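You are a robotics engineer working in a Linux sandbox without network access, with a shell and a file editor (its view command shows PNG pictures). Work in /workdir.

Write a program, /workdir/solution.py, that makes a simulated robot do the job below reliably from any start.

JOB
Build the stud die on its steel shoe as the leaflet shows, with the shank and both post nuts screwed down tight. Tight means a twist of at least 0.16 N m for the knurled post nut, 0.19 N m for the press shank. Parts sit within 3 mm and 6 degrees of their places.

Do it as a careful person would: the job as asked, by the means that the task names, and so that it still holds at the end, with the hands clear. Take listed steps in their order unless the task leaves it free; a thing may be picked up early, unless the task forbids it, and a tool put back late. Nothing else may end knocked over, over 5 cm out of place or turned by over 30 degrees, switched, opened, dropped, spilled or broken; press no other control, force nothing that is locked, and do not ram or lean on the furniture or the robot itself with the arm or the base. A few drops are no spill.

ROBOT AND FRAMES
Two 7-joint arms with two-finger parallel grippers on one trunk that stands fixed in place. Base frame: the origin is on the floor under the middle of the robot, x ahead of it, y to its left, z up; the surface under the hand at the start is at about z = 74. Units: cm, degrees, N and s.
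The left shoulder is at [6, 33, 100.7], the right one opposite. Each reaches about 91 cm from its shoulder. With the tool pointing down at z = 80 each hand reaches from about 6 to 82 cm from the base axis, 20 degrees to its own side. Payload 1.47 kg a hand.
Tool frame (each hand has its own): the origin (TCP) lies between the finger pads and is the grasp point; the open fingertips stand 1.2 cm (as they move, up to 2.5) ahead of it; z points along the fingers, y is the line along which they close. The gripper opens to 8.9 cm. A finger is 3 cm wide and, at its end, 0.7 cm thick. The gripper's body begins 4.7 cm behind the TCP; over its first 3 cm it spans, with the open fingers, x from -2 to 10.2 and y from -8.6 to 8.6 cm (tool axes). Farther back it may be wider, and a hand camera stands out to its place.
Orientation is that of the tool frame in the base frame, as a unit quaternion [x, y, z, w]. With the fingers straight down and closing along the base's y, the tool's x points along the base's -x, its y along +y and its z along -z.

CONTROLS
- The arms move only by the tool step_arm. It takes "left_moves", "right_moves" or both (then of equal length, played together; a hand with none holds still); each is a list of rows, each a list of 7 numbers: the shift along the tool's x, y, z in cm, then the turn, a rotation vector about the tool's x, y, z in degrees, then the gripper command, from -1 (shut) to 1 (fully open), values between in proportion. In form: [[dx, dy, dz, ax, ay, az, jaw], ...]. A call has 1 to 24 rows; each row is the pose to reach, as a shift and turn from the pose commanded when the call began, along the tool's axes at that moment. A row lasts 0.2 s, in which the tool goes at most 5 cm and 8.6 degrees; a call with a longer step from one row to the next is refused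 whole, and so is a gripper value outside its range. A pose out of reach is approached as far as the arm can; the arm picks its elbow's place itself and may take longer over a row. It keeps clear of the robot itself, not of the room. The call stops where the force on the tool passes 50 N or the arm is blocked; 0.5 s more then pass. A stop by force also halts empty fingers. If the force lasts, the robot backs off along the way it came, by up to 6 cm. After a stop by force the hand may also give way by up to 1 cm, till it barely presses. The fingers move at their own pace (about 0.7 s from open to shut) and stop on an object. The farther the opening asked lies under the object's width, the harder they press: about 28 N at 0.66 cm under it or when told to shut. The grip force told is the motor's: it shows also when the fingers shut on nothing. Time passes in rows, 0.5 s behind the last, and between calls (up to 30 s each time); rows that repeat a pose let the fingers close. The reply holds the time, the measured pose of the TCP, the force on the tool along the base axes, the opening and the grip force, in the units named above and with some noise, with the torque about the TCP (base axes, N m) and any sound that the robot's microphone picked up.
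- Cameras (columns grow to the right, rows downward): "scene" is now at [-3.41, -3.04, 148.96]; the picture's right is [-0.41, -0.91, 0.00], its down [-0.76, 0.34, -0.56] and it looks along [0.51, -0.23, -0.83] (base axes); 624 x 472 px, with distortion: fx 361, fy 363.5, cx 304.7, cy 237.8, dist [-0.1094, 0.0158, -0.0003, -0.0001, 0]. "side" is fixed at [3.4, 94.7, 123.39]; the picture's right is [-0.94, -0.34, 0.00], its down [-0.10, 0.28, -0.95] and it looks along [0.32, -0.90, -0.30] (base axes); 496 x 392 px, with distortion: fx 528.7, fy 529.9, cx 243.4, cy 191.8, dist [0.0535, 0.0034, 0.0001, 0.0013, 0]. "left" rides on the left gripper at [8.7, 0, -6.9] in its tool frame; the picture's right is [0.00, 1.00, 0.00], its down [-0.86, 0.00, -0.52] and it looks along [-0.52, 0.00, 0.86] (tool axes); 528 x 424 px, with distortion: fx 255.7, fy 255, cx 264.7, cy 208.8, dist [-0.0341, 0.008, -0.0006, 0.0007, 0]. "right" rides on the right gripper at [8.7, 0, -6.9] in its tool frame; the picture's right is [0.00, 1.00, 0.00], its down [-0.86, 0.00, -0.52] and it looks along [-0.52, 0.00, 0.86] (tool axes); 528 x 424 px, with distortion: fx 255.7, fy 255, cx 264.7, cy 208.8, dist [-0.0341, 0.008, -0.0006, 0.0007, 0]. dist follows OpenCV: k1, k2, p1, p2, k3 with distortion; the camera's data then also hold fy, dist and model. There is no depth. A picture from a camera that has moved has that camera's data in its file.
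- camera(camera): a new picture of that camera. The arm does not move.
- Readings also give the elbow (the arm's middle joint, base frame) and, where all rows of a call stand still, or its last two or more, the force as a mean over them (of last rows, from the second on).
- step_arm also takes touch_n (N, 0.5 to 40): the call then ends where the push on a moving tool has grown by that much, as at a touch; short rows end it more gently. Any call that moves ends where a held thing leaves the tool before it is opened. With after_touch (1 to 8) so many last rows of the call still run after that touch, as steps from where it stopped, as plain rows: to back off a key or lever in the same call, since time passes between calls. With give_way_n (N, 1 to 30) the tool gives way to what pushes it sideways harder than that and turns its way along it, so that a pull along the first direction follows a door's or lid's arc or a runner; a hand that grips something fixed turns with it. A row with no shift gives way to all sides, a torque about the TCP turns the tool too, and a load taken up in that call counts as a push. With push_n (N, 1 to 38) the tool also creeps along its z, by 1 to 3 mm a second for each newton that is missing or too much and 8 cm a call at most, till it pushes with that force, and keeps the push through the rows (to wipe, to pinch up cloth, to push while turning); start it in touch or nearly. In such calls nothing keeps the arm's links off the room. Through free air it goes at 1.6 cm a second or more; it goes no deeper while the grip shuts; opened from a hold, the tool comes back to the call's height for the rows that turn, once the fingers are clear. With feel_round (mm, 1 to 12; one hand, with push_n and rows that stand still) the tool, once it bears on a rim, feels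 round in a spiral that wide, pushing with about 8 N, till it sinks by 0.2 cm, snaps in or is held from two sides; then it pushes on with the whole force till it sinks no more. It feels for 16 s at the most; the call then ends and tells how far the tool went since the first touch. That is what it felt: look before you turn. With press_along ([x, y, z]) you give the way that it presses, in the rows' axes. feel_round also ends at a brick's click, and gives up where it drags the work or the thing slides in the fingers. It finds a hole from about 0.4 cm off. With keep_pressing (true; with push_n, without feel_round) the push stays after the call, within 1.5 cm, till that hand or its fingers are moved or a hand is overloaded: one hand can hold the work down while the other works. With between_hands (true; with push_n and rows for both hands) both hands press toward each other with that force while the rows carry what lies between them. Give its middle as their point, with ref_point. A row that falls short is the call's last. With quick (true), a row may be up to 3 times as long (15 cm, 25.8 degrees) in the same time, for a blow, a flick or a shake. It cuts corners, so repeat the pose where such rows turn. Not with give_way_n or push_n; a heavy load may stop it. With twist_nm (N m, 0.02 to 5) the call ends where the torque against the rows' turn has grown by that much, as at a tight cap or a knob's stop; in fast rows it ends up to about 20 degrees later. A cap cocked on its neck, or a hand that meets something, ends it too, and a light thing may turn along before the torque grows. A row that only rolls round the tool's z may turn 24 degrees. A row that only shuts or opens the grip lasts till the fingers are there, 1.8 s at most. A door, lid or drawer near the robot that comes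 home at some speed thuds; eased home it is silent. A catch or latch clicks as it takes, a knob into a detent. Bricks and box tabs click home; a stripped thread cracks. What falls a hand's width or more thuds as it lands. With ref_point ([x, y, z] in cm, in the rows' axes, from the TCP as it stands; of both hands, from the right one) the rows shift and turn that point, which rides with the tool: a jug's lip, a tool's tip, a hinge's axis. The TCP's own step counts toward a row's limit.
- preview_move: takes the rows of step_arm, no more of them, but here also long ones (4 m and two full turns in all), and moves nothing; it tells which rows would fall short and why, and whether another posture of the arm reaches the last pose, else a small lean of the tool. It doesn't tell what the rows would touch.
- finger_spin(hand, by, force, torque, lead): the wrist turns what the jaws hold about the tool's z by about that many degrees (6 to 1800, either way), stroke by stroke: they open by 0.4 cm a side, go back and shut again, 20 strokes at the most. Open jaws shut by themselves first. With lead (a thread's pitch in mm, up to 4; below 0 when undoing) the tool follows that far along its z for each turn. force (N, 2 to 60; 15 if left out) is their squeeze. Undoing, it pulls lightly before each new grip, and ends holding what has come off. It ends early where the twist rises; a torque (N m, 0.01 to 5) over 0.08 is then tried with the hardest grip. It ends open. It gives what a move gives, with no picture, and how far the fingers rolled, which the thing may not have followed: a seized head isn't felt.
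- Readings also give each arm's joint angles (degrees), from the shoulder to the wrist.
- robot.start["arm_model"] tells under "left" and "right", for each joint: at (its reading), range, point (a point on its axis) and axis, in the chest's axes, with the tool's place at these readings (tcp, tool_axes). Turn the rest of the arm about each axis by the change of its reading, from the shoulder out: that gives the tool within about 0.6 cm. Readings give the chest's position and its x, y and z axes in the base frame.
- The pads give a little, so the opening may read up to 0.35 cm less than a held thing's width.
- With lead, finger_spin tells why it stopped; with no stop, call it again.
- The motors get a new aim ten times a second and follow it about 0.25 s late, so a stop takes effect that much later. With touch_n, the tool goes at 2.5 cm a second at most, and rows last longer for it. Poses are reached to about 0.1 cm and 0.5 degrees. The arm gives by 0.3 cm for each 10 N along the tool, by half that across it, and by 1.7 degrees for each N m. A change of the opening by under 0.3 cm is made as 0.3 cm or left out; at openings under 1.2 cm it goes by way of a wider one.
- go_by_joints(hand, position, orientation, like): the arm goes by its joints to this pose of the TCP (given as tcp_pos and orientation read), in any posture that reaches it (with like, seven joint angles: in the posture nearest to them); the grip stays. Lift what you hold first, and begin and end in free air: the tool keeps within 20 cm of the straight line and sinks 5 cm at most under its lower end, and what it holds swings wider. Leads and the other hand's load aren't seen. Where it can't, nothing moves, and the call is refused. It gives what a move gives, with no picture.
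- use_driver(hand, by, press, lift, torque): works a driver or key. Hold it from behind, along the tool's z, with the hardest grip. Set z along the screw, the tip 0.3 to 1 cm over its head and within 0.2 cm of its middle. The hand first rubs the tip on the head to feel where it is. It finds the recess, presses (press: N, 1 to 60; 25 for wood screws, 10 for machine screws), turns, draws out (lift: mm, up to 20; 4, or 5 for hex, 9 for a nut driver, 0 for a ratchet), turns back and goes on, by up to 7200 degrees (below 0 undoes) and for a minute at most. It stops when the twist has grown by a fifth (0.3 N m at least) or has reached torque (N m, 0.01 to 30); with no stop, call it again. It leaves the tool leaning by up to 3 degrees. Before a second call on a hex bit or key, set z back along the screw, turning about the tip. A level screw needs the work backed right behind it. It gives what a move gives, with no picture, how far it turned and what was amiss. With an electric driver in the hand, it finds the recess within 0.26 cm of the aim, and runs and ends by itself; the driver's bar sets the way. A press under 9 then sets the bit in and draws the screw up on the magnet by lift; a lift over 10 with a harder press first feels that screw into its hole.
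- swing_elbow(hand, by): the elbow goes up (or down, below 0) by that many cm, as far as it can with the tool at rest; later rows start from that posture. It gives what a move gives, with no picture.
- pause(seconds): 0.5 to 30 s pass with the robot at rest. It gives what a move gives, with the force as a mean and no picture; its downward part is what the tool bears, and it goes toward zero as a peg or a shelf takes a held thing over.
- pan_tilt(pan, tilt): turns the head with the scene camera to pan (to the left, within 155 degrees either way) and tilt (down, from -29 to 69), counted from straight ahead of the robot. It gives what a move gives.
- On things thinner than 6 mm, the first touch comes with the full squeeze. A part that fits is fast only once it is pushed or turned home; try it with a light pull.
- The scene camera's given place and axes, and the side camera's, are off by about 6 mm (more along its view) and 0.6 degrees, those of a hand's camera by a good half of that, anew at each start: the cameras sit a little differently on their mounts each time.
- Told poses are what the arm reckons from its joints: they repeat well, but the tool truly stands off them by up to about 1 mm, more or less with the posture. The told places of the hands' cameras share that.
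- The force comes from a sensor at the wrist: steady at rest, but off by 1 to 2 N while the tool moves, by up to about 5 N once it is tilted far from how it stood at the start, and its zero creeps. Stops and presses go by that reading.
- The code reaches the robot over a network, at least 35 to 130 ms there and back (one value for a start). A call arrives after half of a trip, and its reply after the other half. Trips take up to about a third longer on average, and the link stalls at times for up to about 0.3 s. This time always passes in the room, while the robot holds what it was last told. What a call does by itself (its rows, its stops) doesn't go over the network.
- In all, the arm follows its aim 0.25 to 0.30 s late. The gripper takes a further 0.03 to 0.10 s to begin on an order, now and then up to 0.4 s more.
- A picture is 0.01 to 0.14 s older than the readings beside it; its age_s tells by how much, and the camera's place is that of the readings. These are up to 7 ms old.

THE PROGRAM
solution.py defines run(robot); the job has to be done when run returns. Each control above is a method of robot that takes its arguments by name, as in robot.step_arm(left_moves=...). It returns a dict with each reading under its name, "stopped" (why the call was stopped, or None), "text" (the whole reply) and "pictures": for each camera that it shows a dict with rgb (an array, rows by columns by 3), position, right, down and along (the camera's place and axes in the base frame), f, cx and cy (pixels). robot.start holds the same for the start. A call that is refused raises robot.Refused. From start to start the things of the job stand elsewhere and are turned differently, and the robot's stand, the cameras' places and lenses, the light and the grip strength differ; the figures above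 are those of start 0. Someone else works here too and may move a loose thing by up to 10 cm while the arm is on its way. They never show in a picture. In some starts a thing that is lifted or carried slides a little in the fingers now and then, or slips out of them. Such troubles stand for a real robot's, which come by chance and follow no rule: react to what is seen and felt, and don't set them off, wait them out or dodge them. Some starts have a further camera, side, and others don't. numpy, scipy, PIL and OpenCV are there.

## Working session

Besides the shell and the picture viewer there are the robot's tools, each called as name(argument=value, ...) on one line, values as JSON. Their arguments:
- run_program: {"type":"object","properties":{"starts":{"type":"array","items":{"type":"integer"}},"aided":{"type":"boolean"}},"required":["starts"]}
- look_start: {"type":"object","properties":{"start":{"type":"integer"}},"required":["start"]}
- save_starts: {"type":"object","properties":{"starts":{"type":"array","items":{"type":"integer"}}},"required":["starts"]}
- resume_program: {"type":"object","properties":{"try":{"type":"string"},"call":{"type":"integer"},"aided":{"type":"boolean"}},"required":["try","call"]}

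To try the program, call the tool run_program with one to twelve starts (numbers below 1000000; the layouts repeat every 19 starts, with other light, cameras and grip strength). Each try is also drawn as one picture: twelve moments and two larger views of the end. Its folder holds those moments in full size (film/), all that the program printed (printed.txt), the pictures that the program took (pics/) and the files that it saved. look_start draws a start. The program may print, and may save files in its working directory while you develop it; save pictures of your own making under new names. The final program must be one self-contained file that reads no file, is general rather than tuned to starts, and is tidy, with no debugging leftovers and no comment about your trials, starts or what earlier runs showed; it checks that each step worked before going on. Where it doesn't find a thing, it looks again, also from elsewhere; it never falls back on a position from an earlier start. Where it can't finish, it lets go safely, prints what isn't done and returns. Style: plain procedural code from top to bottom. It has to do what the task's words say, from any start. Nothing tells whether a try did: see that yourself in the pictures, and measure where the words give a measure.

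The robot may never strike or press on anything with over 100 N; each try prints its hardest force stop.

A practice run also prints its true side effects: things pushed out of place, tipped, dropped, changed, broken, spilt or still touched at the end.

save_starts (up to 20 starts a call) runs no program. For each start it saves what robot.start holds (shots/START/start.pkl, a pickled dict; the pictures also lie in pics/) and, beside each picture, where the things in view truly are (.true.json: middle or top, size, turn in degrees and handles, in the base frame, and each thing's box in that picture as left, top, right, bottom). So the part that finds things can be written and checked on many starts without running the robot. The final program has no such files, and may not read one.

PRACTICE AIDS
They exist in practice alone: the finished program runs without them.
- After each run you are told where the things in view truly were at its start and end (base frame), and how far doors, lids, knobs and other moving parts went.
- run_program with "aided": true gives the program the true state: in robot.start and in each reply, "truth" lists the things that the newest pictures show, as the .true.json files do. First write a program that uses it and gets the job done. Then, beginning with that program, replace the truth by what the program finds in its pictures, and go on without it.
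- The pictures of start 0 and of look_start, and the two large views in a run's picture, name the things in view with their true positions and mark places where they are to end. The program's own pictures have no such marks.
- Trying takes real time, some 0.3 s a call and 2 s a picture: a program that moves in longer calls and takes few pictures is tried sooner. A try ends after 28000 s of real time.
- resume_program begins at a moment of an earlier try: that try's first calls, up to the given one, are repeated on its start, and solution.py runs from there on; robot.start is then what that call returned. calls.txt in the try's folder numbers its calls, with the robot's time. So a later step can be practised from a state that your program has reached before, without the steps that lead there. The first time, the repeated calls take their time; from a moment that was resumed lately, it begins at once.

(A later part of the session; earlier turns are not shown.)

```bash
cd /workdir && cat runs/013_start19/printed.txt
```

```text
270 -5.5 [-2.5   0.01 -5.46]
270 -6.5 [-2.79 -0.02 -6.58]
270 -7.3 [-2.92  0.02 -7.3 ]
270 -7.3 [-2.89 -3.15 -7.32]
270 -8 [-5.93  0.01 -8.03]
270 -8 [-3.   -3.11 -8.  ]
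270 -8.7 [-5.94 -0.05 -8.68]
270 -8.7 [-3.17 -3.03 -8.72]
270 -9.3 [-6.21 -0.06 -9.3 ]
270 -9.3 [-3.83 -3.14 -9.26]
90 -4.5 [ 3.23 -0.03 -4.52]
90 -5.5 [ 3.42  0.06 -5.48]
90 -6.5 [10.1   0.02 -6.48]
90 -7.3 [ 1.061e+01  1.000e-02 -7.300e+00]
90 -7.3 [ 3.55  3.13 -7.4 ]
90 -8.0 [10.9   0.05 -7.91]
90 -8.0 [ 3.55  3.04 -8.04]
90 -9.3 [11.45  0.02 -9.24]
90 -9.3 [ 3.86  3.06 -9.32]
180 -2 [-0.07  3.89 -1.84]
180 -3 [-0.03  4.96 -2.96]
180 -4 [-0.06  6.64 -3.89]
180 -5 [-0.02  7.1  -4.99]
180 -6.5 [-0.06  7.39 -6.54]
180 -8 [ 0.05  7.42 -7.99]
180 -9.3 [-0.05  7.38 -9.27]
palm 0 4.420000000000002
palm 1.5 4.430000000000007
```

```bash
cd /workdir && ls && wc -l src/*.py && cat build.sh
```

```text
__pycache__
ba.py
build.sh
die.py
dv.py
fit2.py
lib.py
mont.py
pics
rec.py
runs
shots
solution.py
src
start0
t1.py
t10.py
t2.py
t3.py
t4.py
t5.py
t6.py
t7.py
t8.py
t9.py
tmp
  174 src/a_base.py
  191 src/b_see.py
   80 src/c_shapes.py
  196 src/d_survey.py
  400 src/e_handle.py
 1041 total
cd /workdir && cat src/[a-z]_*.py > die.py
```

```bash
cd /workdir && cat src/a_base.py src/b_see.py
```

```text
"""Builds the stud die on its shoe, step by step as the leaflet shows.

The hand cameras are first calibrated on the shoe's pockets and on their own
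fingers, and the table is surveyed. Each part is then looked at from close by,
gripped, measured in the fingers against its seat, lowered by touch and checked.
Lengths are in cm and angles in degrees. A tool pose is a position, a yaw (at 0
the camera is on the robot's side) and a tilt (above 0 the camera's side is up).
"""
from types import SimpleNamespace as Record

import cv2
import numpy as np
from scipy.optimize import least_squares
from scipy.spatial.transform import Rotation

TABLE = 74.0
HANDS = ("right", "left")
SHOULDER = {"right": np.array([6.0, -33.0, 100.7]), "left": np.array([6.0, 33.0, 100.7])}
MIRROR = {"right": 1, "left": -1}
OPEN = 8.88
HIGH = 105.0
UP = np.array([0.0, 0.0, 1.0])
CAMERA_AT = np.array([8.664, 0.0, -6.923])
CAMERA_AXES = np.array([[0.0, 1.0, 0.0], [-0.85591, 0.0, -0.51713], [-0.51713, 0.0, 0.85591]])


class Trouble(Exception):
    """A step did not go as it should."""


# ---------------------------------------------------------------- geometry

def wrap(angle):
    return (angle + 180.0) % 360.0 - 180.0


def turned(vector):
    """The rotation matrix of a rotation vector."""
    return cv2.Rodrigues(np.radians(np.asarray(vector, float)))[0]


def heading(angle):
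    return np.array([np.cos(np.radians(angle)), np.sin(np.radians(angle)), 0.0])


def at_height(point, z):
    return np.array([point[0], point[1], z], float)


def distance(a, b):
    """The distance between two points as seen from above."""
    return float(np.hypot(a[0] - b[0], a[1] - b[1]))


def bearing(hand, point):
    return np.degrees(np.arctan2(point[1] - SHOULDER[hand][1], point[0] - SHOULDER[hand][0]))


def tool_axes(yaw, tilt):
    return turned([0, 0, yaw]) @ turned([0, tilt, 0]) @ np.diag([-1.0, 1.0, -1.0])


def wrist_turn(hand, point, yaw):
    """How far the last joint stands from its middle with the tool at this yaw."""
    return wrap(bearing(hand, point) - yaw - 180.0)


def fingertip(opening):
    """How far the fingertips stand ahead of the TCP."""
    return np.sqrt(5.5 ** 2 - (opening / 2 - 0.9) ** 2) - 2.97


def reaches(hand, position, yaw, tilt):
    """Whether the arm gets its wrist to where this tool pose needs it."""
    along = tool_axes(yaw, tilt)[:, 2]
    flange = position - 26.9 * along - SHOULDER[hand]
    across = flange - (flange @ along) * along
    return 15.0 < np.linalg.norm(flange - 7.6 * across / np.linalg.norm(across)) < 64.0


def within_reach(hand, position, turn, tilt):
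    """The nearest position on the way to the shoulder that the tool reaches, and the yaw there."""
    yaw = bearing(hand, position) - 180.0 - turn
    position = np.array(position, float)
    while distance(position, SHOULDER[hand]) > 30 and not reaches(hand, position, yaw, tilt):
        position -= heading(bearing(hand, position))
    return position, yaw


def box_points(x, y, z, spacing=0.4):
    """Points all over the faces of a box given by its three ranges."""
    ticks = [np.linspace(low, high, int(np.ceil((high - low) / spacing)) + 1) for low, high in (x, y, z)]
    points = np.stack(np.meshgrid(*ticks, indexing="ij"), -1)
    outer = np.ones(points.shape[:3], bool)
    outer[1:-1, 1:-1, 1:-1] = False
    return points[outer]


def finger_boxes(opening):
    """Boxes in the tool frame that hold the fingers and their links."""
    tip, half = fingertip(opening), opening / 2
    boxes = []
    for wide, thick, z in ((1.6, 0.7, (tip - 1.0, tip)), (1.6, 1.35, (tip - 3.2, tip - 1.0)),
                           (1.7, 2.4, (tip - 4.6, tip - 3.2)), (2.0, 4.2, (-7.5, tip - 4.6))):
        boxes += [((-wide, wide), (half, half + thick), z), ((-wide, wide), (-half - thick, -half), z)]
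    return boxes


# ------------------------------------------------------------------ motion

def tcp(job, hand):
    return np.array(job.reading[hand + "_tcp_pos"], float)


def attitude(job, hand):
    """The tool's axes, yaw and tilt as last read."""
    axes = Rotation.from_quat(job.reading[hand + "_orientation"]).as_matrix()
    yaw = np.degrees(np.arctan2(-axes[0, 1], axes[1, 1]))
    return axes, yaw, np.degrees(np.arctan2(-axes[:, 2] @ heading(yaw), -axes[2, 2]))


def opening_of(job, hand):
    return job.reading[hand + "_grip_width"]


def follow(job, hand, poses, **options):
    """Plays (position, axes) poses as rows; tells whether the robot stopped on the way."""
    origin, axes = tcp(job, hand), attitude(job, hand)[0]
    jaw = float(np.clip(job.opening[hand] / (OPEN / 2) - 1, -1, 1))
    for first in range(0, len(poses), 24):
        batch = poses[first:first + 24]
        rows = [[*(axes.T @ (position - origin)).tolist(),
                 *Rotation.from_matrix(axes.T @ aim).as_rotvec(degrees=True).tolist(), jaw] for position, aim in batch]
        job.reading = job.robot.step_arm(**{hand + "_moves": rows}, **options)
        if job.reading["stopped"]:
            return True
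        origin, axes = batch[-1]
    return False


def straight_line(hand, start, goal, stride):
    """Poses between two (position, turn, tilt) poses, near enough to each other to be rows."""
    yaws = [bearing(hand, position) - 180.0 - turn for position, turn, _ in (start, goal)]
    count = int(max(1, np.ceil(np.linalg.norm(goal[0] - start[0]) / stride),
                    np.ceil(np.hypot(yaws[1] - yaws[0], goal[2] - start[2]) / 8.0)))
    return [(start[0] + (goal[0] - start[0]) * share,
             tool_axes(yaws[0] + (yaws[1] - yaws[0]) * share, start[2] + (goal[2] - start[2]) * share))
            for share in np.arange(1, count + 1) / count]


def stance(job, hand):
    """The tool's present (position, turn, tilt)."""
    position, (_, yaw, tilt) = tcp(job, hand), attitude(job, hand)
    last_joint = job.reading[hand + "_joint angles"][6] * MIRROR[hand]
    return position, last_joint + wrap(wrist_turn(hand, position, yaw) - last_joint), tilt


def glide(job, hand, position, yaw, tilt, stride=4.5):
    """Moves the tool in a straight line through free air."""
    goal = np.array(position, float), wrist_turn(hand, position, yaw), tilt
    poses = straight_line(hand, stance(job, hand), goal, stride)
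    if follow(job, hand, poses + poses[-1:] * 2):
        raise Trouble("the %s arm was stopped on its way: %s" % (hand, job.reading["stopped"]))


def unfold(job, hand, position, tilt):
    """Goes by the joints to a pose in free air, with the elbow straight above the arm's line."""
    angle = bearing(hand, position)
    job.reading = job.robot.go_by_joints(
        hand=hand, position=[float(value) for value in position],
        orientation=Rotation.from_matrix(tool_axes(angle - 180.0, tilt)).as_quat().tolist(),
        like=[float(MIRROR[hand] * angle), -10, 0, 115, 0, 65, 0])


# ------------------------------------------------------------------ seeing

def look(job, hand):
    """A picture from a hand's camera, freed of distortion, with its colours set against the wood's."""
    picture = job.robot.camera(camera=hand)["pictures"][hand]
    lens = np.array([[picture["f"], 0, picture["cx"]], [0, picture["fy"], picture["cy"]], [0, 0, 1]], float)
    rows, columns = picture["rgb"].shape[:2]
    maps = cv2.initUndistortRectifyMap(lens, np.array(picture["dist"], float), None, lens, (columns, rows), cv2.CV_32F)
    image = cv2.GaussianBlur(cv2.remap(picture["rgb"].astype(np.float32) / 255, *maps, cv2.INTER_CUBIC), (0, 0), 0.7)
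    seen_axes = np.array([picture["right"], picture["down"], picture["along"]], float)
    view = Record(hand=hand, lens=lens, image=image, mount=job.mount[hand], position=tcp(job, hand),
                  axes=Rotation.from_matrix(seen_axes.T @ CAMERA_AXES).as_matrix())

    free = np.zeros((rows, columns), np.uint8)
    free[3:rows - 34, 3:-3] = 1
    for x, y, z in finger_boxes(opening_of(job, hand)):
        corners = box_points((x[0] - 0.1, x[1] + 0.1), (y[0] - 0.1, y[1] + 0.1), z, 9) @ view.axes.T + view.position
        cv2.fillConvexPoly(free, cv2.convexHull(project(view, corners).astype(np.int32)), 0)
    view.free = free

    logs = np.log(np.maximum(image, 0) + 0.03)
    warmth, redness = logs[..., 0] - logs[..., 2], logs[..., 0] - logs[..., 1]
    wood = (free > 0) & (warmth > 0.45) & (redness > 0.2 * warmth) & (redness < 0.55 * warmth)
    if wood.mean() > 0.04:
        job.wood[hand] = np.median(logs[wood], 0)
    pixels = np.stack([*np.meshgrid(np.arange(columns), np.arange(rows)), np.ones((rows, columns))], -1)
    rays = pixels @ np.linalg.inv(lens).T @ seen_axes
    steepness = np.clip(-rays[..., 2] / np.linalg.norm(rays, axis=2), 0, 1)
    view.layers = np.dstack([logs - job.wood[hand], free * steepness ** 4]).astype(np.float32)
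    return view


def camera_matrix(view, mount=None):
    """The 3 x 4 projection of a view; mount is the camera's shift and turn on the gripper."""
    mount = view.mount if mount is None else mount
    axes = CAMERA_AXES @ turned(mount[3:]).T @ view.axes.T
    return view.lens @ np.column_stack([axes, -axes @ (view.position + view.axes @ (CAMERA_AT + mount[:3]))])


def project(view, points, mount=None):
    matrix = camera_matrix(view, mount)
    scaled = points @ matrix[:, :3].T + matrix[:, 3]
    return scaled[:, :2] / np.maximum(scaled[:, 2:], 1e-3)


def from_above(view, z, corner, size, cell):
    """A view's colours and weights on a level grid at height z; columns run along x, rows along y."""
    grid = np.array([[cell, 0, corner[0]], [0, cell, corner[1]], [0, 0, z], [0, 0, 1]])
    return cv2.warpPerspective(view.layers, camera_matrix(view) @ grid, size,
                               flags=cv2.INTER_LINEAR | cv2.WARP_INVERSE_MAP)


def likeness(colours, tint):
    """How much colours, given as logarithms against the wood's, look like a named tint: 0 to 1."""
    light = colours.mean(-1)
    cool, red = colours[..., 2] - colours[..., 0], colours[..., 0] - colours[..., 1]
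    if tint == "wood":
        margin = np.minimum(np.minimum((0.24 - np.abs(cool)) / 0.1, (0.13 - np.abs(red)) / 0.06), (light + 0.8) / 0.2)
    elif tint == "steel":
        margin = np.minimum((cool - 0.15) / 0.2, (1.2 - cool) / 0.2)
    elif tint == "dark":
        margin = np.minimum((-0.25 - light) / 0.3, (1.2 - cool) / 0.2)
    elif tint == "blue":
        margin = (cool - 0.9) / 0.3
    elif tint == "red":
        margin = (red - 0.25) / 0.2
    else:
        margin = np.minimum((0.05 - cool) / 0.15 + np.maximum(light, 0) / 0.15, (0.15 - red) / 0.1)
    return np.clip(margin, 0, 1)


def evidence(views, z, corner, size, cell, tint):
    """Edge directions (as doubled angles) and a tint's likeness at height z, as a mean over views."""
    total, weight = np.zeros((size[1], size[0], 3), np.float32), np.full((size[1], size[0], 1), 0.02, np.float32)
    for view in views:
        patch = from_above(view, z, corner, size, cell)
        share = cv2.erode(patch[..., 3], np.ones((3, 3)))[..., None]
        if share.any():
            height = view.position[2] + 8.0 - z
            dx, dy = (cv2.Sobel(patch, -1, *order, scale=height / (2040 * cell))[..., :3] for order in ((1, 0), (0, 1)))
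            xx, yy, xy = (dx * dx).sum(2), (dy * dy).sum(2), (dx * dy).sum(2)
            strength = xx + yy + 0.05 ** 2
            total += share * np.dstack([(xx - yy) / strength, 2 * xy / strength, likeness(patch[..., :3], tint)])
            weight += share
    return total / weight


def ring(x, y, z, radius, count=None):
    """Edge samples of a level circle: rows of a point and a tangent."""
    angles = np.linspace(0, 2 * np.pi, count or int(16 + 12 * radius), endpoint=False)
    cos, sin, flat = np.cos(angles), np.sin(angles), np.zeros(len(angles))
    return np.column_stack([x + radius * cos, y + radius * sin, z + flat, -sin, cos, flat])


def segment(start, end, count):
    start, end = np.array(start, float), np.array(end, float)
    return np.column_stack([np.linspace(start, end, count), np.tile((end - start) / np.linalg.norm(end - start), (count, 1))])


def outline(length, width, z, inset=0.5):
    """Edge samples of a level rectangle that is long along x, without its corners."""
    x, y = length / 2, width / 2
    sides = [segment((inset - x, sign * y, z), (x - inset, sign * y, z), int(2 * length)) for sign in (1, -1)]
    ends = [segment((sign * x, inset - y, z), (sign * x, y - inset, z), int(4 * width)) for sign in (1, -1)]
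    return np.vstack(sides + ends)


def placed(edges, position, axes):
    return np.column_stack([edges[:, :3] @ axes.T + position, edges[:, 3:] @ axes.T])


def search(views, shape, centre, span, cell, yaws=(0.0,), floor=TABLE, count=1):
    """The best places of a shape that stands on a floor, within span of centre: records, best first."""
    margin = int(np.abs(np.linalg.norm(shape.edges[:, :2], axis=1)).max() / cell) + 2
    half = np.ceil(np.broadcast_to(span, 2) / cell).astype(int)
    corner = np.array(centre[:2]) - (half + margin) * cell
    size = tuple(int(value) for value in 2 * (half + margin) + 1)
    field = evidence(views, floor + shape.edges[0, 2], corner, size, cell, shape.tint)
    scores = []
    for yaw in yaws:
        template = np.zeros((2 * margin + 1, 2 * margin + 1, 3), np.float32)
        edges, face = (placed(samples, 0, turned([0, 0, yaw])) for samples in (shape.edges, shape.face))
        doubled = -(edges[:, 3] + 1j * edges[:, 4]) ** 2 * 0.7 / len(edges)
        for samples, channel, value in ((edges, 0, doubled.real), (edges, 1, doubled.imag), (face, 2, 0.3 / len(face))):
            column, row = (np.round(samples[:, :2] / cell).astype(int) + margin).T
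            np.add.at(template, (row, column, channel), value)
        scores.append(cv2.matchTemplate(field, template, cv2.TM_CCORR))
    best, best_yaw = np.max(scores, 0), np.argmax(scores, 0)
    found = []
    for _ in range(count):
        row, column = np.unravel_index(best.argmax(), best.shape)
        found.append(Record(score=float(best[row, column]), yaw=float(yaws[best_yaw[row, column]]),
                            position=at_height(corner + (np.array([column, row]) + margin) * cell, floor)))
        cv2.circle(best, (int(column), int(row)), int(2.0 / cell), -1.0, -1)
    return found


def nearest_edges(view, pixels, normals, reach, polarity):
    """The strongest edge within reach of each pixel along its normal, and whether there is one.

    Where polarity is not 0 it tells whether the picture has to get brighter or darker along the normal.
    """
    steps = np.arange(-reach - 1, reach + 1.01, 0.25)
    lines = pixels[:, None] + steps[None, :, None] * normals[:, None]
    tangents = (normals @ [[0, 1], [-1, 0]])[:, None]
    profiles = sum(cv2.remap(view.image, (lines + side * tangents).astype(np.float32), None, cv2.INTER_CUBIC)
                   for side in (-1, 0, 1)) / 3
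    slopes = profiles[:, 4:] - profiles[:, :-4]
    strength = np.linalg.norm(slopes, axis=2) * (np.reshape(polarity, (-1, 1)) * slopes.sum(2) >= 0)
    peak, each = np.clip(strength.argmax(1), 2, strength.shape[1] - 3), np.arange(len(pixels))
    before, top, after = (strength[each, peak + shift] for shift in (-2, 0, 2))
    offsets = steps[2:-2][peak] + 0.25 * (before - after) / np.minimum(before - 2 * top + after, -1e-9)
    return pixels + offsets[:, None] * normals, (top > before) & (top > after) & (top > 0.012)


def fit_edges(views, model, guess, spread, reaches=(3, 2, 1.5), polarity=0, on_fingers=False):
    """Fits a model's numbers to the edges in views; gives them and the share of its edges that is seen.

    model(numbers, view) gives the edge samples and the camera's mount; spread is how far each
    number is expected to lie from its guess.
    """
    guess, spread = np.array(guess, float), np.array(spread, float)

    def misses(change):
        parts = []
        for view, (edge, normal, good) in zip(views, sightings):
            edges, mount = model(guess + change * spread, view)
            parts.append(((project(view, edges[good, :3], mount) - edge[good]) * normal[good]).sum(1))
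        return np.concatenate(parts)

    def costs(change):
        errors = misses(change)
        return np.concatenate([np.sign(errors) * scale * np.sqrt(np.log1p((errors / scale) ** 2)), 0.7 * change])

    change = np.zeros(len(guess))
    for reach in reaches:
        sightings, visible, scale = [], 0, max(0.3, reach / 4)
        for view in views:
            edges, mount = model(guess + change * spread, view)
            pixels = project(view, edges[:, :3], mount)
            normal = (project(view, edges[:, :3] + 0.01 * edges[:, 3:], mount) - pixels) @ [[0, -1], [1, 0]]
            normal /= np.linalg.norm(normal, axis=1, keepdims=True) + 1e-12
            edge, good = nearest_edges(view, pixels, normal, reach, polarity)
            column, row = np.clip(pixels, 0, np.array(view.free.shape[::-1]) - 1).astype(int).T
            inside = (view.free[row, column] > 0) | on_fingers
            sightings.append((edge, normal, good & inside))
            visible += inside.sum()
        change = least_squares(costs, change, method="lm", diff_step=None, max_nfev=60 * len(guess)).x
    return guess + change * spread, float((np.abs(misses(change)) < 0.8).sum() / max(visible, 10))
```

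```bash
cd /workdir && cat src/c_shapes.py src/d_survey.py
```

```text
# ---------------------------------------------------------------- the parts

def flat(length, width, height, tint, depth=None, holes=()):
    """A block that is long along x; depth is how far below its top the fingertips go."""
    return Record(edges=np.vstack([outline(length, width, height), *holes]), face=outline(length - 1.0, width - 1.0, height),
                  round=False, length=length, width=width, height=height, tint=tint, depth=depth)


def upright(width, height, tint, depth, rim, bore=None):
    """A round part that stands on end; rim and bore are the radii of the edges on its top."""
    face = [(rim + bore) / 2] if bore else [0.3 * rim, 0.55 * rim, 0.8 * rim]
    return Record(edges=np.vstack([ring(0, 0, height, radius) for radius in (rim, bore) if radius]),
                  face=np.vstack([ring(0, 0, height, radius) for radius in face]),
                  round=True, length=width, width=width, height=height, tint=tint, depth=depth)


POCKETS = np.vstack([ring(0, 0, 2.39, 2.25)] + [ring(x, 0, 2.39, 1.305) for x in (4.6, -4.6)]
                    + [ring(x, y, 2.39, 0.685) for x in (3.8, -3.8) for y in (3.1, -3.1)])
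SHOE = flat(22.6, 10.5, 2.4, "steel", holes=[POCKETS])
RACK = flat(16.0, 7.0, 1.8, "dark")
LEAFLET = Record(edges=segment((-21, 0, 0), (21, 0, 0), 100), tint="steel",
                 face=np.vstack([segment((-21, y, 0), (21, y, 0), 100) for y in (0.4, 0.8)]))
SHAPES = {
    "punch plate": flat(21.6, 5.4, 1.3, "steel", 1.05, [ring(side * x, 0, 1.3, radius) for side in (1, -1)
                                                        for x, radius in ((8.8, 0.88), (4.6, 0.756), (2.5, 0.545))]),
    "keeper plate": flat(12.4, 4.4, 1.0, "red", 0.8, [ring(x, 0, 1.0, 0.54) for x in (-2.5, 0, 2.5)]),
    "die spring": upright(3.15, 4.5, "blue", 1.8, 1.57, 0.85),
    "bronze pilot": upright(4.3, 3.2, "gold", 1.6, 1.9),
    "post nut": upright(2.75, 1.2, "steel", 1.0, 1.37, 0.48),
    "stop collar": upright(3.0, 2.5, "dark", 1.3, 1.49, 0.94),
    "anvil": upright(2.4, 2.6, "steel", 1.15, 1.12, 0.61),
    "shank": upright(2.5, 4.15, "steel", 1.6, 1.15),
    "headed dowel": upright(1.6, 4.2, "gold", 1.0, 0.78),
    "nest pin": upright(1.2, 3.4, "steel", 1.1, 0.55),
    "punch": upright(2.16, 4.9, "dark", 0.85, 1.08),
}
LYING = {"shank": flat(4.15, 2.5, 1.25, "steel")}
RACKED = ("headed dowel", "nest pin", "punch")
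POST_TOP = 14.45
STUD_TOP = 4.3
FINGER_EDGES = np.vstack([samples * [1, side, 1, side, 1, side] for side in (1, -1) for samples in (
    segment((1.593, 4.95, 0.95), (1.593, 4.65, 0.95), 5), segment((0.9, 4.4, 0.99), (-1.2, 4.4, 0.99), 12),
    segment((-1.5, 4.452, 0.55), (-1.5, 4.452, -2.45), 20), segment((1.5, 5.212, -0.1), (1.5, 5.212, 0.75), 8),
    segment((1.5, 5.318, -2.25), (1.5, 5.3, -0.55), 14))])


def seats(kind, places, foot, mouth, base):
    """Where parts go: places along and across the base, the height of the part's foot when it is home,
    and the height at which the foot meets what takes it."""
    return [Record(kind=kind, along=along, across=across, foot=TABLE + foot, mouth=TABLE + mouth, base=base, part=None)
            for along, across in places]


def leaflet_steps():
    posts = [(8.8, 0), (-8.8, 0)]
    return (seats("anvil", [(4.6, 0), (-4.6, 0)], 1.3, 2.5, "pockets") + seats("bronze pilot", [(0, 0)], 1.3, 2.5, "pockets")
            + seats("nest pin", [(3.8, 3.1), (3.8, -3.1), (-3.8, 3.1), (-3.8, -3.1)], 1.3, 2.5, "pockets")
            + seats("stop collar", posts, 2.5, POST_TOP, "posts") + seats("die spring", posts, 5.0, POST_TOP, "posts")
            + seats("punch plate", [(0, 0)], 9.5, POST_TOP, "posts")
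            + seats("punch", [(4.6, 0), (-4.6, 0)], 6.9, 10.8, "plate")
            + seats("keeper plate", [(0, 0)], 11.8, 13.8, "plate")
            + seats("headed dowel", [(2.5, 0), (-2.5, 0)], 9.8, 12.8, "plate")
            + seats("shank", [(0, 0)], 12.8, 13.8, "plate") + seats("post nut", posts, 13.3, POST_TOP, "posts"))


def own_point(thing, along, across, z):
    """A point given along and across a thing, at height z."""
    return at_height(thing.position + along * heading(thing.yaw) + across * heading(thing.yaw + 90), z)


def covers(thing, length, width, point):
    """Whether a point lies in a rectangle round a thing."""
    offset = point - thing.position
    return abs(offset @ heading(thing.yaw)) < length / 2 and abs(offset @ heading(thing.yaw + 90)) < width / 2


def shape_of(part):
    return LYING[part.kind] if part.lying else SHAPES[part.kind]


# ------------------------------------------------------- the room and its map

MAP_CELL = 0.2
MAP_SIZE = (550, 800)
MARGINS = ((1.6, 0.0), (1.0, 0.3), (0.6, 0.8), (0.2, 2.5))


def map_cells(job, points):
    """The (column, row) of points in the height map."""
    cells = np.round((np.asarray(points)[..., :2] - job.corner) / MAP_CELL).astype(np.int32)
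    return np.clip(cells, 0, np.array(MAP_SIZE, np.int32) - 1)


def paint(job, heights, thing, length, width, top, along=0.0):
    """Raises the map to top over a rectangle round a thing, or over a disc if width is None."""
    if width is None:
        border = ring(along, 0, 0, length / 2)[:, :2]
    else:
        border = np.array([[1, 1], [1, -1], [-1, -1], [-1, 1]]) * [length / 2, width / 2]
    mask = np.zeros(heights.shape, np.uint8)
    cv2.fillConvexPoly(mask, map_cells(job, [own_point(thing, x, y, 0) for x, y in border]), 1)
    heights[mask > 0] = np.maximum(heights[mask > 0], top)


def paint_things(job, heights, without=None):
    paint(job, heights, job.shoe, 24.8, 11.2, TABLE + 2.5)
    for along in (8.8, -8.8):
        paint(job, heights, job.shoe, 1.6, None, TABLE + POST_TOP, along)
    paint(job, heights, job.rack, 17.5, 8.0, TABLE + RACK.height)
    for part in job.parts + [seat.part for seat in job.seats if seat.part]:
        if part is not without:
            shape = shape_of(part)
            top = part.position[2] + (shape.width if part.lying else shape.height)
            paint(job, heights, part, shape.length, None if shape.round else shape.width, top)
            if part.kind == "punch plate":
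                paint(job, heights, part, 1.0, None, part.position[2] + STUD_TOP)
    return heights


def chart_room(job, views):
    """Maps the table's edges, the wall, the leaflet and whatever else is not part of the job."""
    wood = evidence(views, TABLE, job.corner, MAP_SIZE, MAP_CELL, "wood")[..., 2]
    x, y = np.meshgrid(*(job.corner[axis] + MAP_CELL * np.arange(MAP_SIZE[axis]) for axis in (0, 1)))
    bare = cv2.erode((wood > 0.7).astype(np.uint8), np.ones((11, 11))) > 0
    front, side = np.percentile(x[bare], 0.2) - 1.0, np.percentile(y[bare], 0.2) - 1.0
    known = cv2.dilate(paint_things(job, np.zeros(wood.shape, np.float32)), np.ones((15, 15))) > 0
    other = cv2.morphologyEx(((wood < 0.3) & ~known).astype(np.uint8), cv2.MORPH_OPEN, np.ones((5, 5))) > 0
    job.ground = np.where(other & (x > front + 2.0), TABLE + 5.0, TABLE).astype(np.float32)
    job.ground[y < side - 1.0] = TABLE + 100.0
    job.tabletop = (x > front + 4.0) & (y > side + 4.0)

    leaflet = search(views, LEAFLET, job.shoe.position + [17, 0, 0], (14, 24), 0.2, np.arange(-130, -50, 1.0))[0]
    offsets = np.dstack([x, y]) - leaflet.position[:2]
    along, behind = offsets @ heading(leaflet.yaw)[:2], offsets @ heading(leaflet.yaw + 90)[:2]
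    if leaflet.score > 0.6:
        under = (np.abs(along) < 21.5) & (behind > 0) & (behind < 24)
        job.ground[under] = TABLE + np.minimum(0.8 + 1.8 * behind[under], 27.0)


def obstacles(job, without=None):
    """Height maps of all that is in the way, one for each margin, widened by it."""
    heights = paint_things(job, job.ground.copy(), without)
    kernels = [cv2.getStructuringElement(cv2.MORPH_ELLIPSE, (2 * round(margin / MAP_CELL) + 1,) * 2) for margin, _ in MARGINS]
    return [cv2.dilate(heights, kernel) for kernel in kernels]


def gripper_points(opening):
    boxes = finger_boxes(opening) + [((-3.8, 3.8), (-5.6, 5.6), (-12.0, -6.8)), ((-6.0, -3.5), (-2.5, 2.5), (-11.0, -7.5)),
                                     ((3.5, 10.3), (-2.2, 2.2), (-10.0, -6.0))]
    return np.vstack([box_points(*box, 0.5) for box in boxes] + [box_points((-5, 5), (-5, 5), (-32, -12), 1.5)])


def crowding(job, maps, points, position, axes):
    """What it costs to have the tool's points at this pose: 0 with room to spare, infinite where they hit."""
    world = points @ axes.T + position
    column, row = map_cells(job, world).T
    for heights, (_, cost) in zip(maps, MARGINS):
        if (world[:, 2] > heights[row, column] + 0.08).all():
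            return cost
    return np.inf


# -------------------------------------------------------------- the survey

def rise(job, hand, z):
    position, turn, tilt = stance(job, hand)
    if position[2] < z - 0.5:
        glide(job, hand, *within_reach(hand, at_height(position, z), turn, tilt), tilt)


def look_down(job, hand, spot, z=HIGH):
    """A picture of the table round a spot, from above everything that stands on it."""
    glide(job, hand, *within_reach(hand, at_height(spot, z) - 6.0 * heading(bearing(hand, spot)), 0, 20), 20)
    return look(job, hand)


def park(job, hand):
    """Takes an empty hand up and out of the other one's way."""
    rise(job, hand, HIGH)
    rest = np.array([30.0, job.shoe.position[1] - 33.0 if hand == "right" else 52.0, HIGH + 3])
    glide(job, hand, rest, bearing(hand, rest) - 180.0, 0)
    if abs(job.reading[hand + "_joint angles"][2]) > 45:
        unfold(job, hand, rest, 0)


def call_on(job, hand):
    """Makes this the working hand."""
    if job.working != hand:
        park(job, job.working)
        job.working = hand


def find_shoe(job):
    for hand in HANDS:
        position, turn, tilt = stance(job, hand)
        follow(job, hand, straight_line(hand, (position, turn, tilt), (at_height(position, 114.0), turn, tilt), 4.5))
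    unfold(job, "left", (30.0, 52.0, 112.0), 0)
    unfold(job, "right", (44.0, -20.0, 112.0), 20)
    for spot in ((52, -18), (40, -18), (66, -18), (52, -38), (52, 8)):
        shoe = search([look_down(job, "right", spot, 112.0)], SHOE, spot, (28, 36), 0.2, np.arange(0, 180, 2.5))[0]
        if shoe.score > 0.58:
            return shoe
    raise Trouble("the shoe was not found")


def calibrate(job, hand):
    """Finds how the camera sits on the gripper, from its fingers and from the shoe seen all round."""
    def model(numbers, view):
        pockets = placed(POCKETS, numbers[6:9], turned([numbers[9], numbers[10], 0]) @ turned([0, 0, numbers[11]]))
        return np.vstack([pockets, placed(FINGER_EDGES, view.position, view.axes)]), numbers[:6]

    call_on(job, hand)
    spread = [0.25, 0.25, 0.35, 0.3, 0.3, 0.3, 0.5, 0.5, 0.1, 0.2, 0.2, 1.0]
    for turns in ((135, 45, -45, -135), (-110, -20, 70, 145)):
        glide(job, hand, *within_reach(hand, at_height(job.shoe.position, HIGH), turns[0], 0), 0)
        views = []
        for turn, z in zip(turns, (TABLE + 20, TABLE + 26) * 2):
            glide(job, hand, *within_reach(hand, at_height(job.shoe.position, z), turn, 0), 0)
            views.append(look(job, hand))
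        fits = [fit_edges(views, model, [0, 0, depth, 0, 0, 0, *job.shoe.position, 0, 0, job.shoe.yaw], spread,
                          (16, 11, 7, 5, 3, 2, 1.5), -1, True) for depth in (-0.5, 0.0, 0.5)]
        numbers, support = max(fits, key=lambda fit: fit[1])
        print("cal", hand, np.round(numbers, 2), round(support, 2))  # DEV
        if support > 0.75:
            job.mount[hand][:] = numbers[:6]
            job.shoe_for[hand] = Record(position=at_height(numbers[6:8], TABLE), yaw=numbers[11])
            return
    raise Trouble("the %s camera could not be calibrated" % hand)


def sweep(job, hand):
    """Pictures of this hand's side of the table."""
    call_on(job, hand)
    job.opening[hand] = OPEN
    rise(job, hand, HIGH)
    return [look_down(job, hand, job.shoe.position[:2] + (x, -MIRROR[hand] * y))
            for x, y in ((-8, 10), (10, 10), (12, 36), (-8, 36))]


def find_parts(job, views):
    """Lists the parts that are still to be fitted, each where it scores best and nothing else is."""
    middle, span = job.shoe.position + [3, 0, 0], (26, 54)
    job.rack = search(views, RACK, middle, span, 0.2, np.arange(0, 180, 3.0))[0]
    taken = [(job.shoe, 25.5, 12.0), (job.rack, 18.0, 8.5)]
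    job.parts = []
    for kind, shape in SHAPES.items():
        wanted = sum(seat.kind == kind and not seat.part for seat in job.seats)
        if not wanted:
            continue
        lying = kind == "shank"
        if kind in RACKED:
            found = search(views, shape, job.rack.position, 8, 0.1, floor=TABLE + 0.3, count=8)
        elif lying:
            found = search(views, LYING[kind], middle, span, 0.15, np.arange(0, 180, 10.0), count=60)
        elif shape.round:
            found = search(views, shape, middle, span, 0.1, count=30)
        else:
            found = search(views, shape, middle, span, 0.2, np.arange(0, 180, 3.0))
        scores = []  # DEV
        for part in found:
            blocked = any(covers(*area, part.position) for area in taken if area[0] is not job.rack or kind not in RACKED)
            if not blocked: scores.append(int(100 * part.score))  # DEV
            if wanted and part.score > 0.5 and not blocked:
                part.kind, part.lying = kind, lying
                job.parts.append(part)
                taken.append((part, shape_of(part).length + 1.5, shape_of(part).width + 1.5))
                wanted -= 1
        print(kind.split()[-1], scores[:sum(p.kind == kind for p in job.parts) + 1], end=" ")  # DEV
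    print()  # DEV


def survey(job, views):
    find_parts(job, views)
    chart_room(job, views)
```

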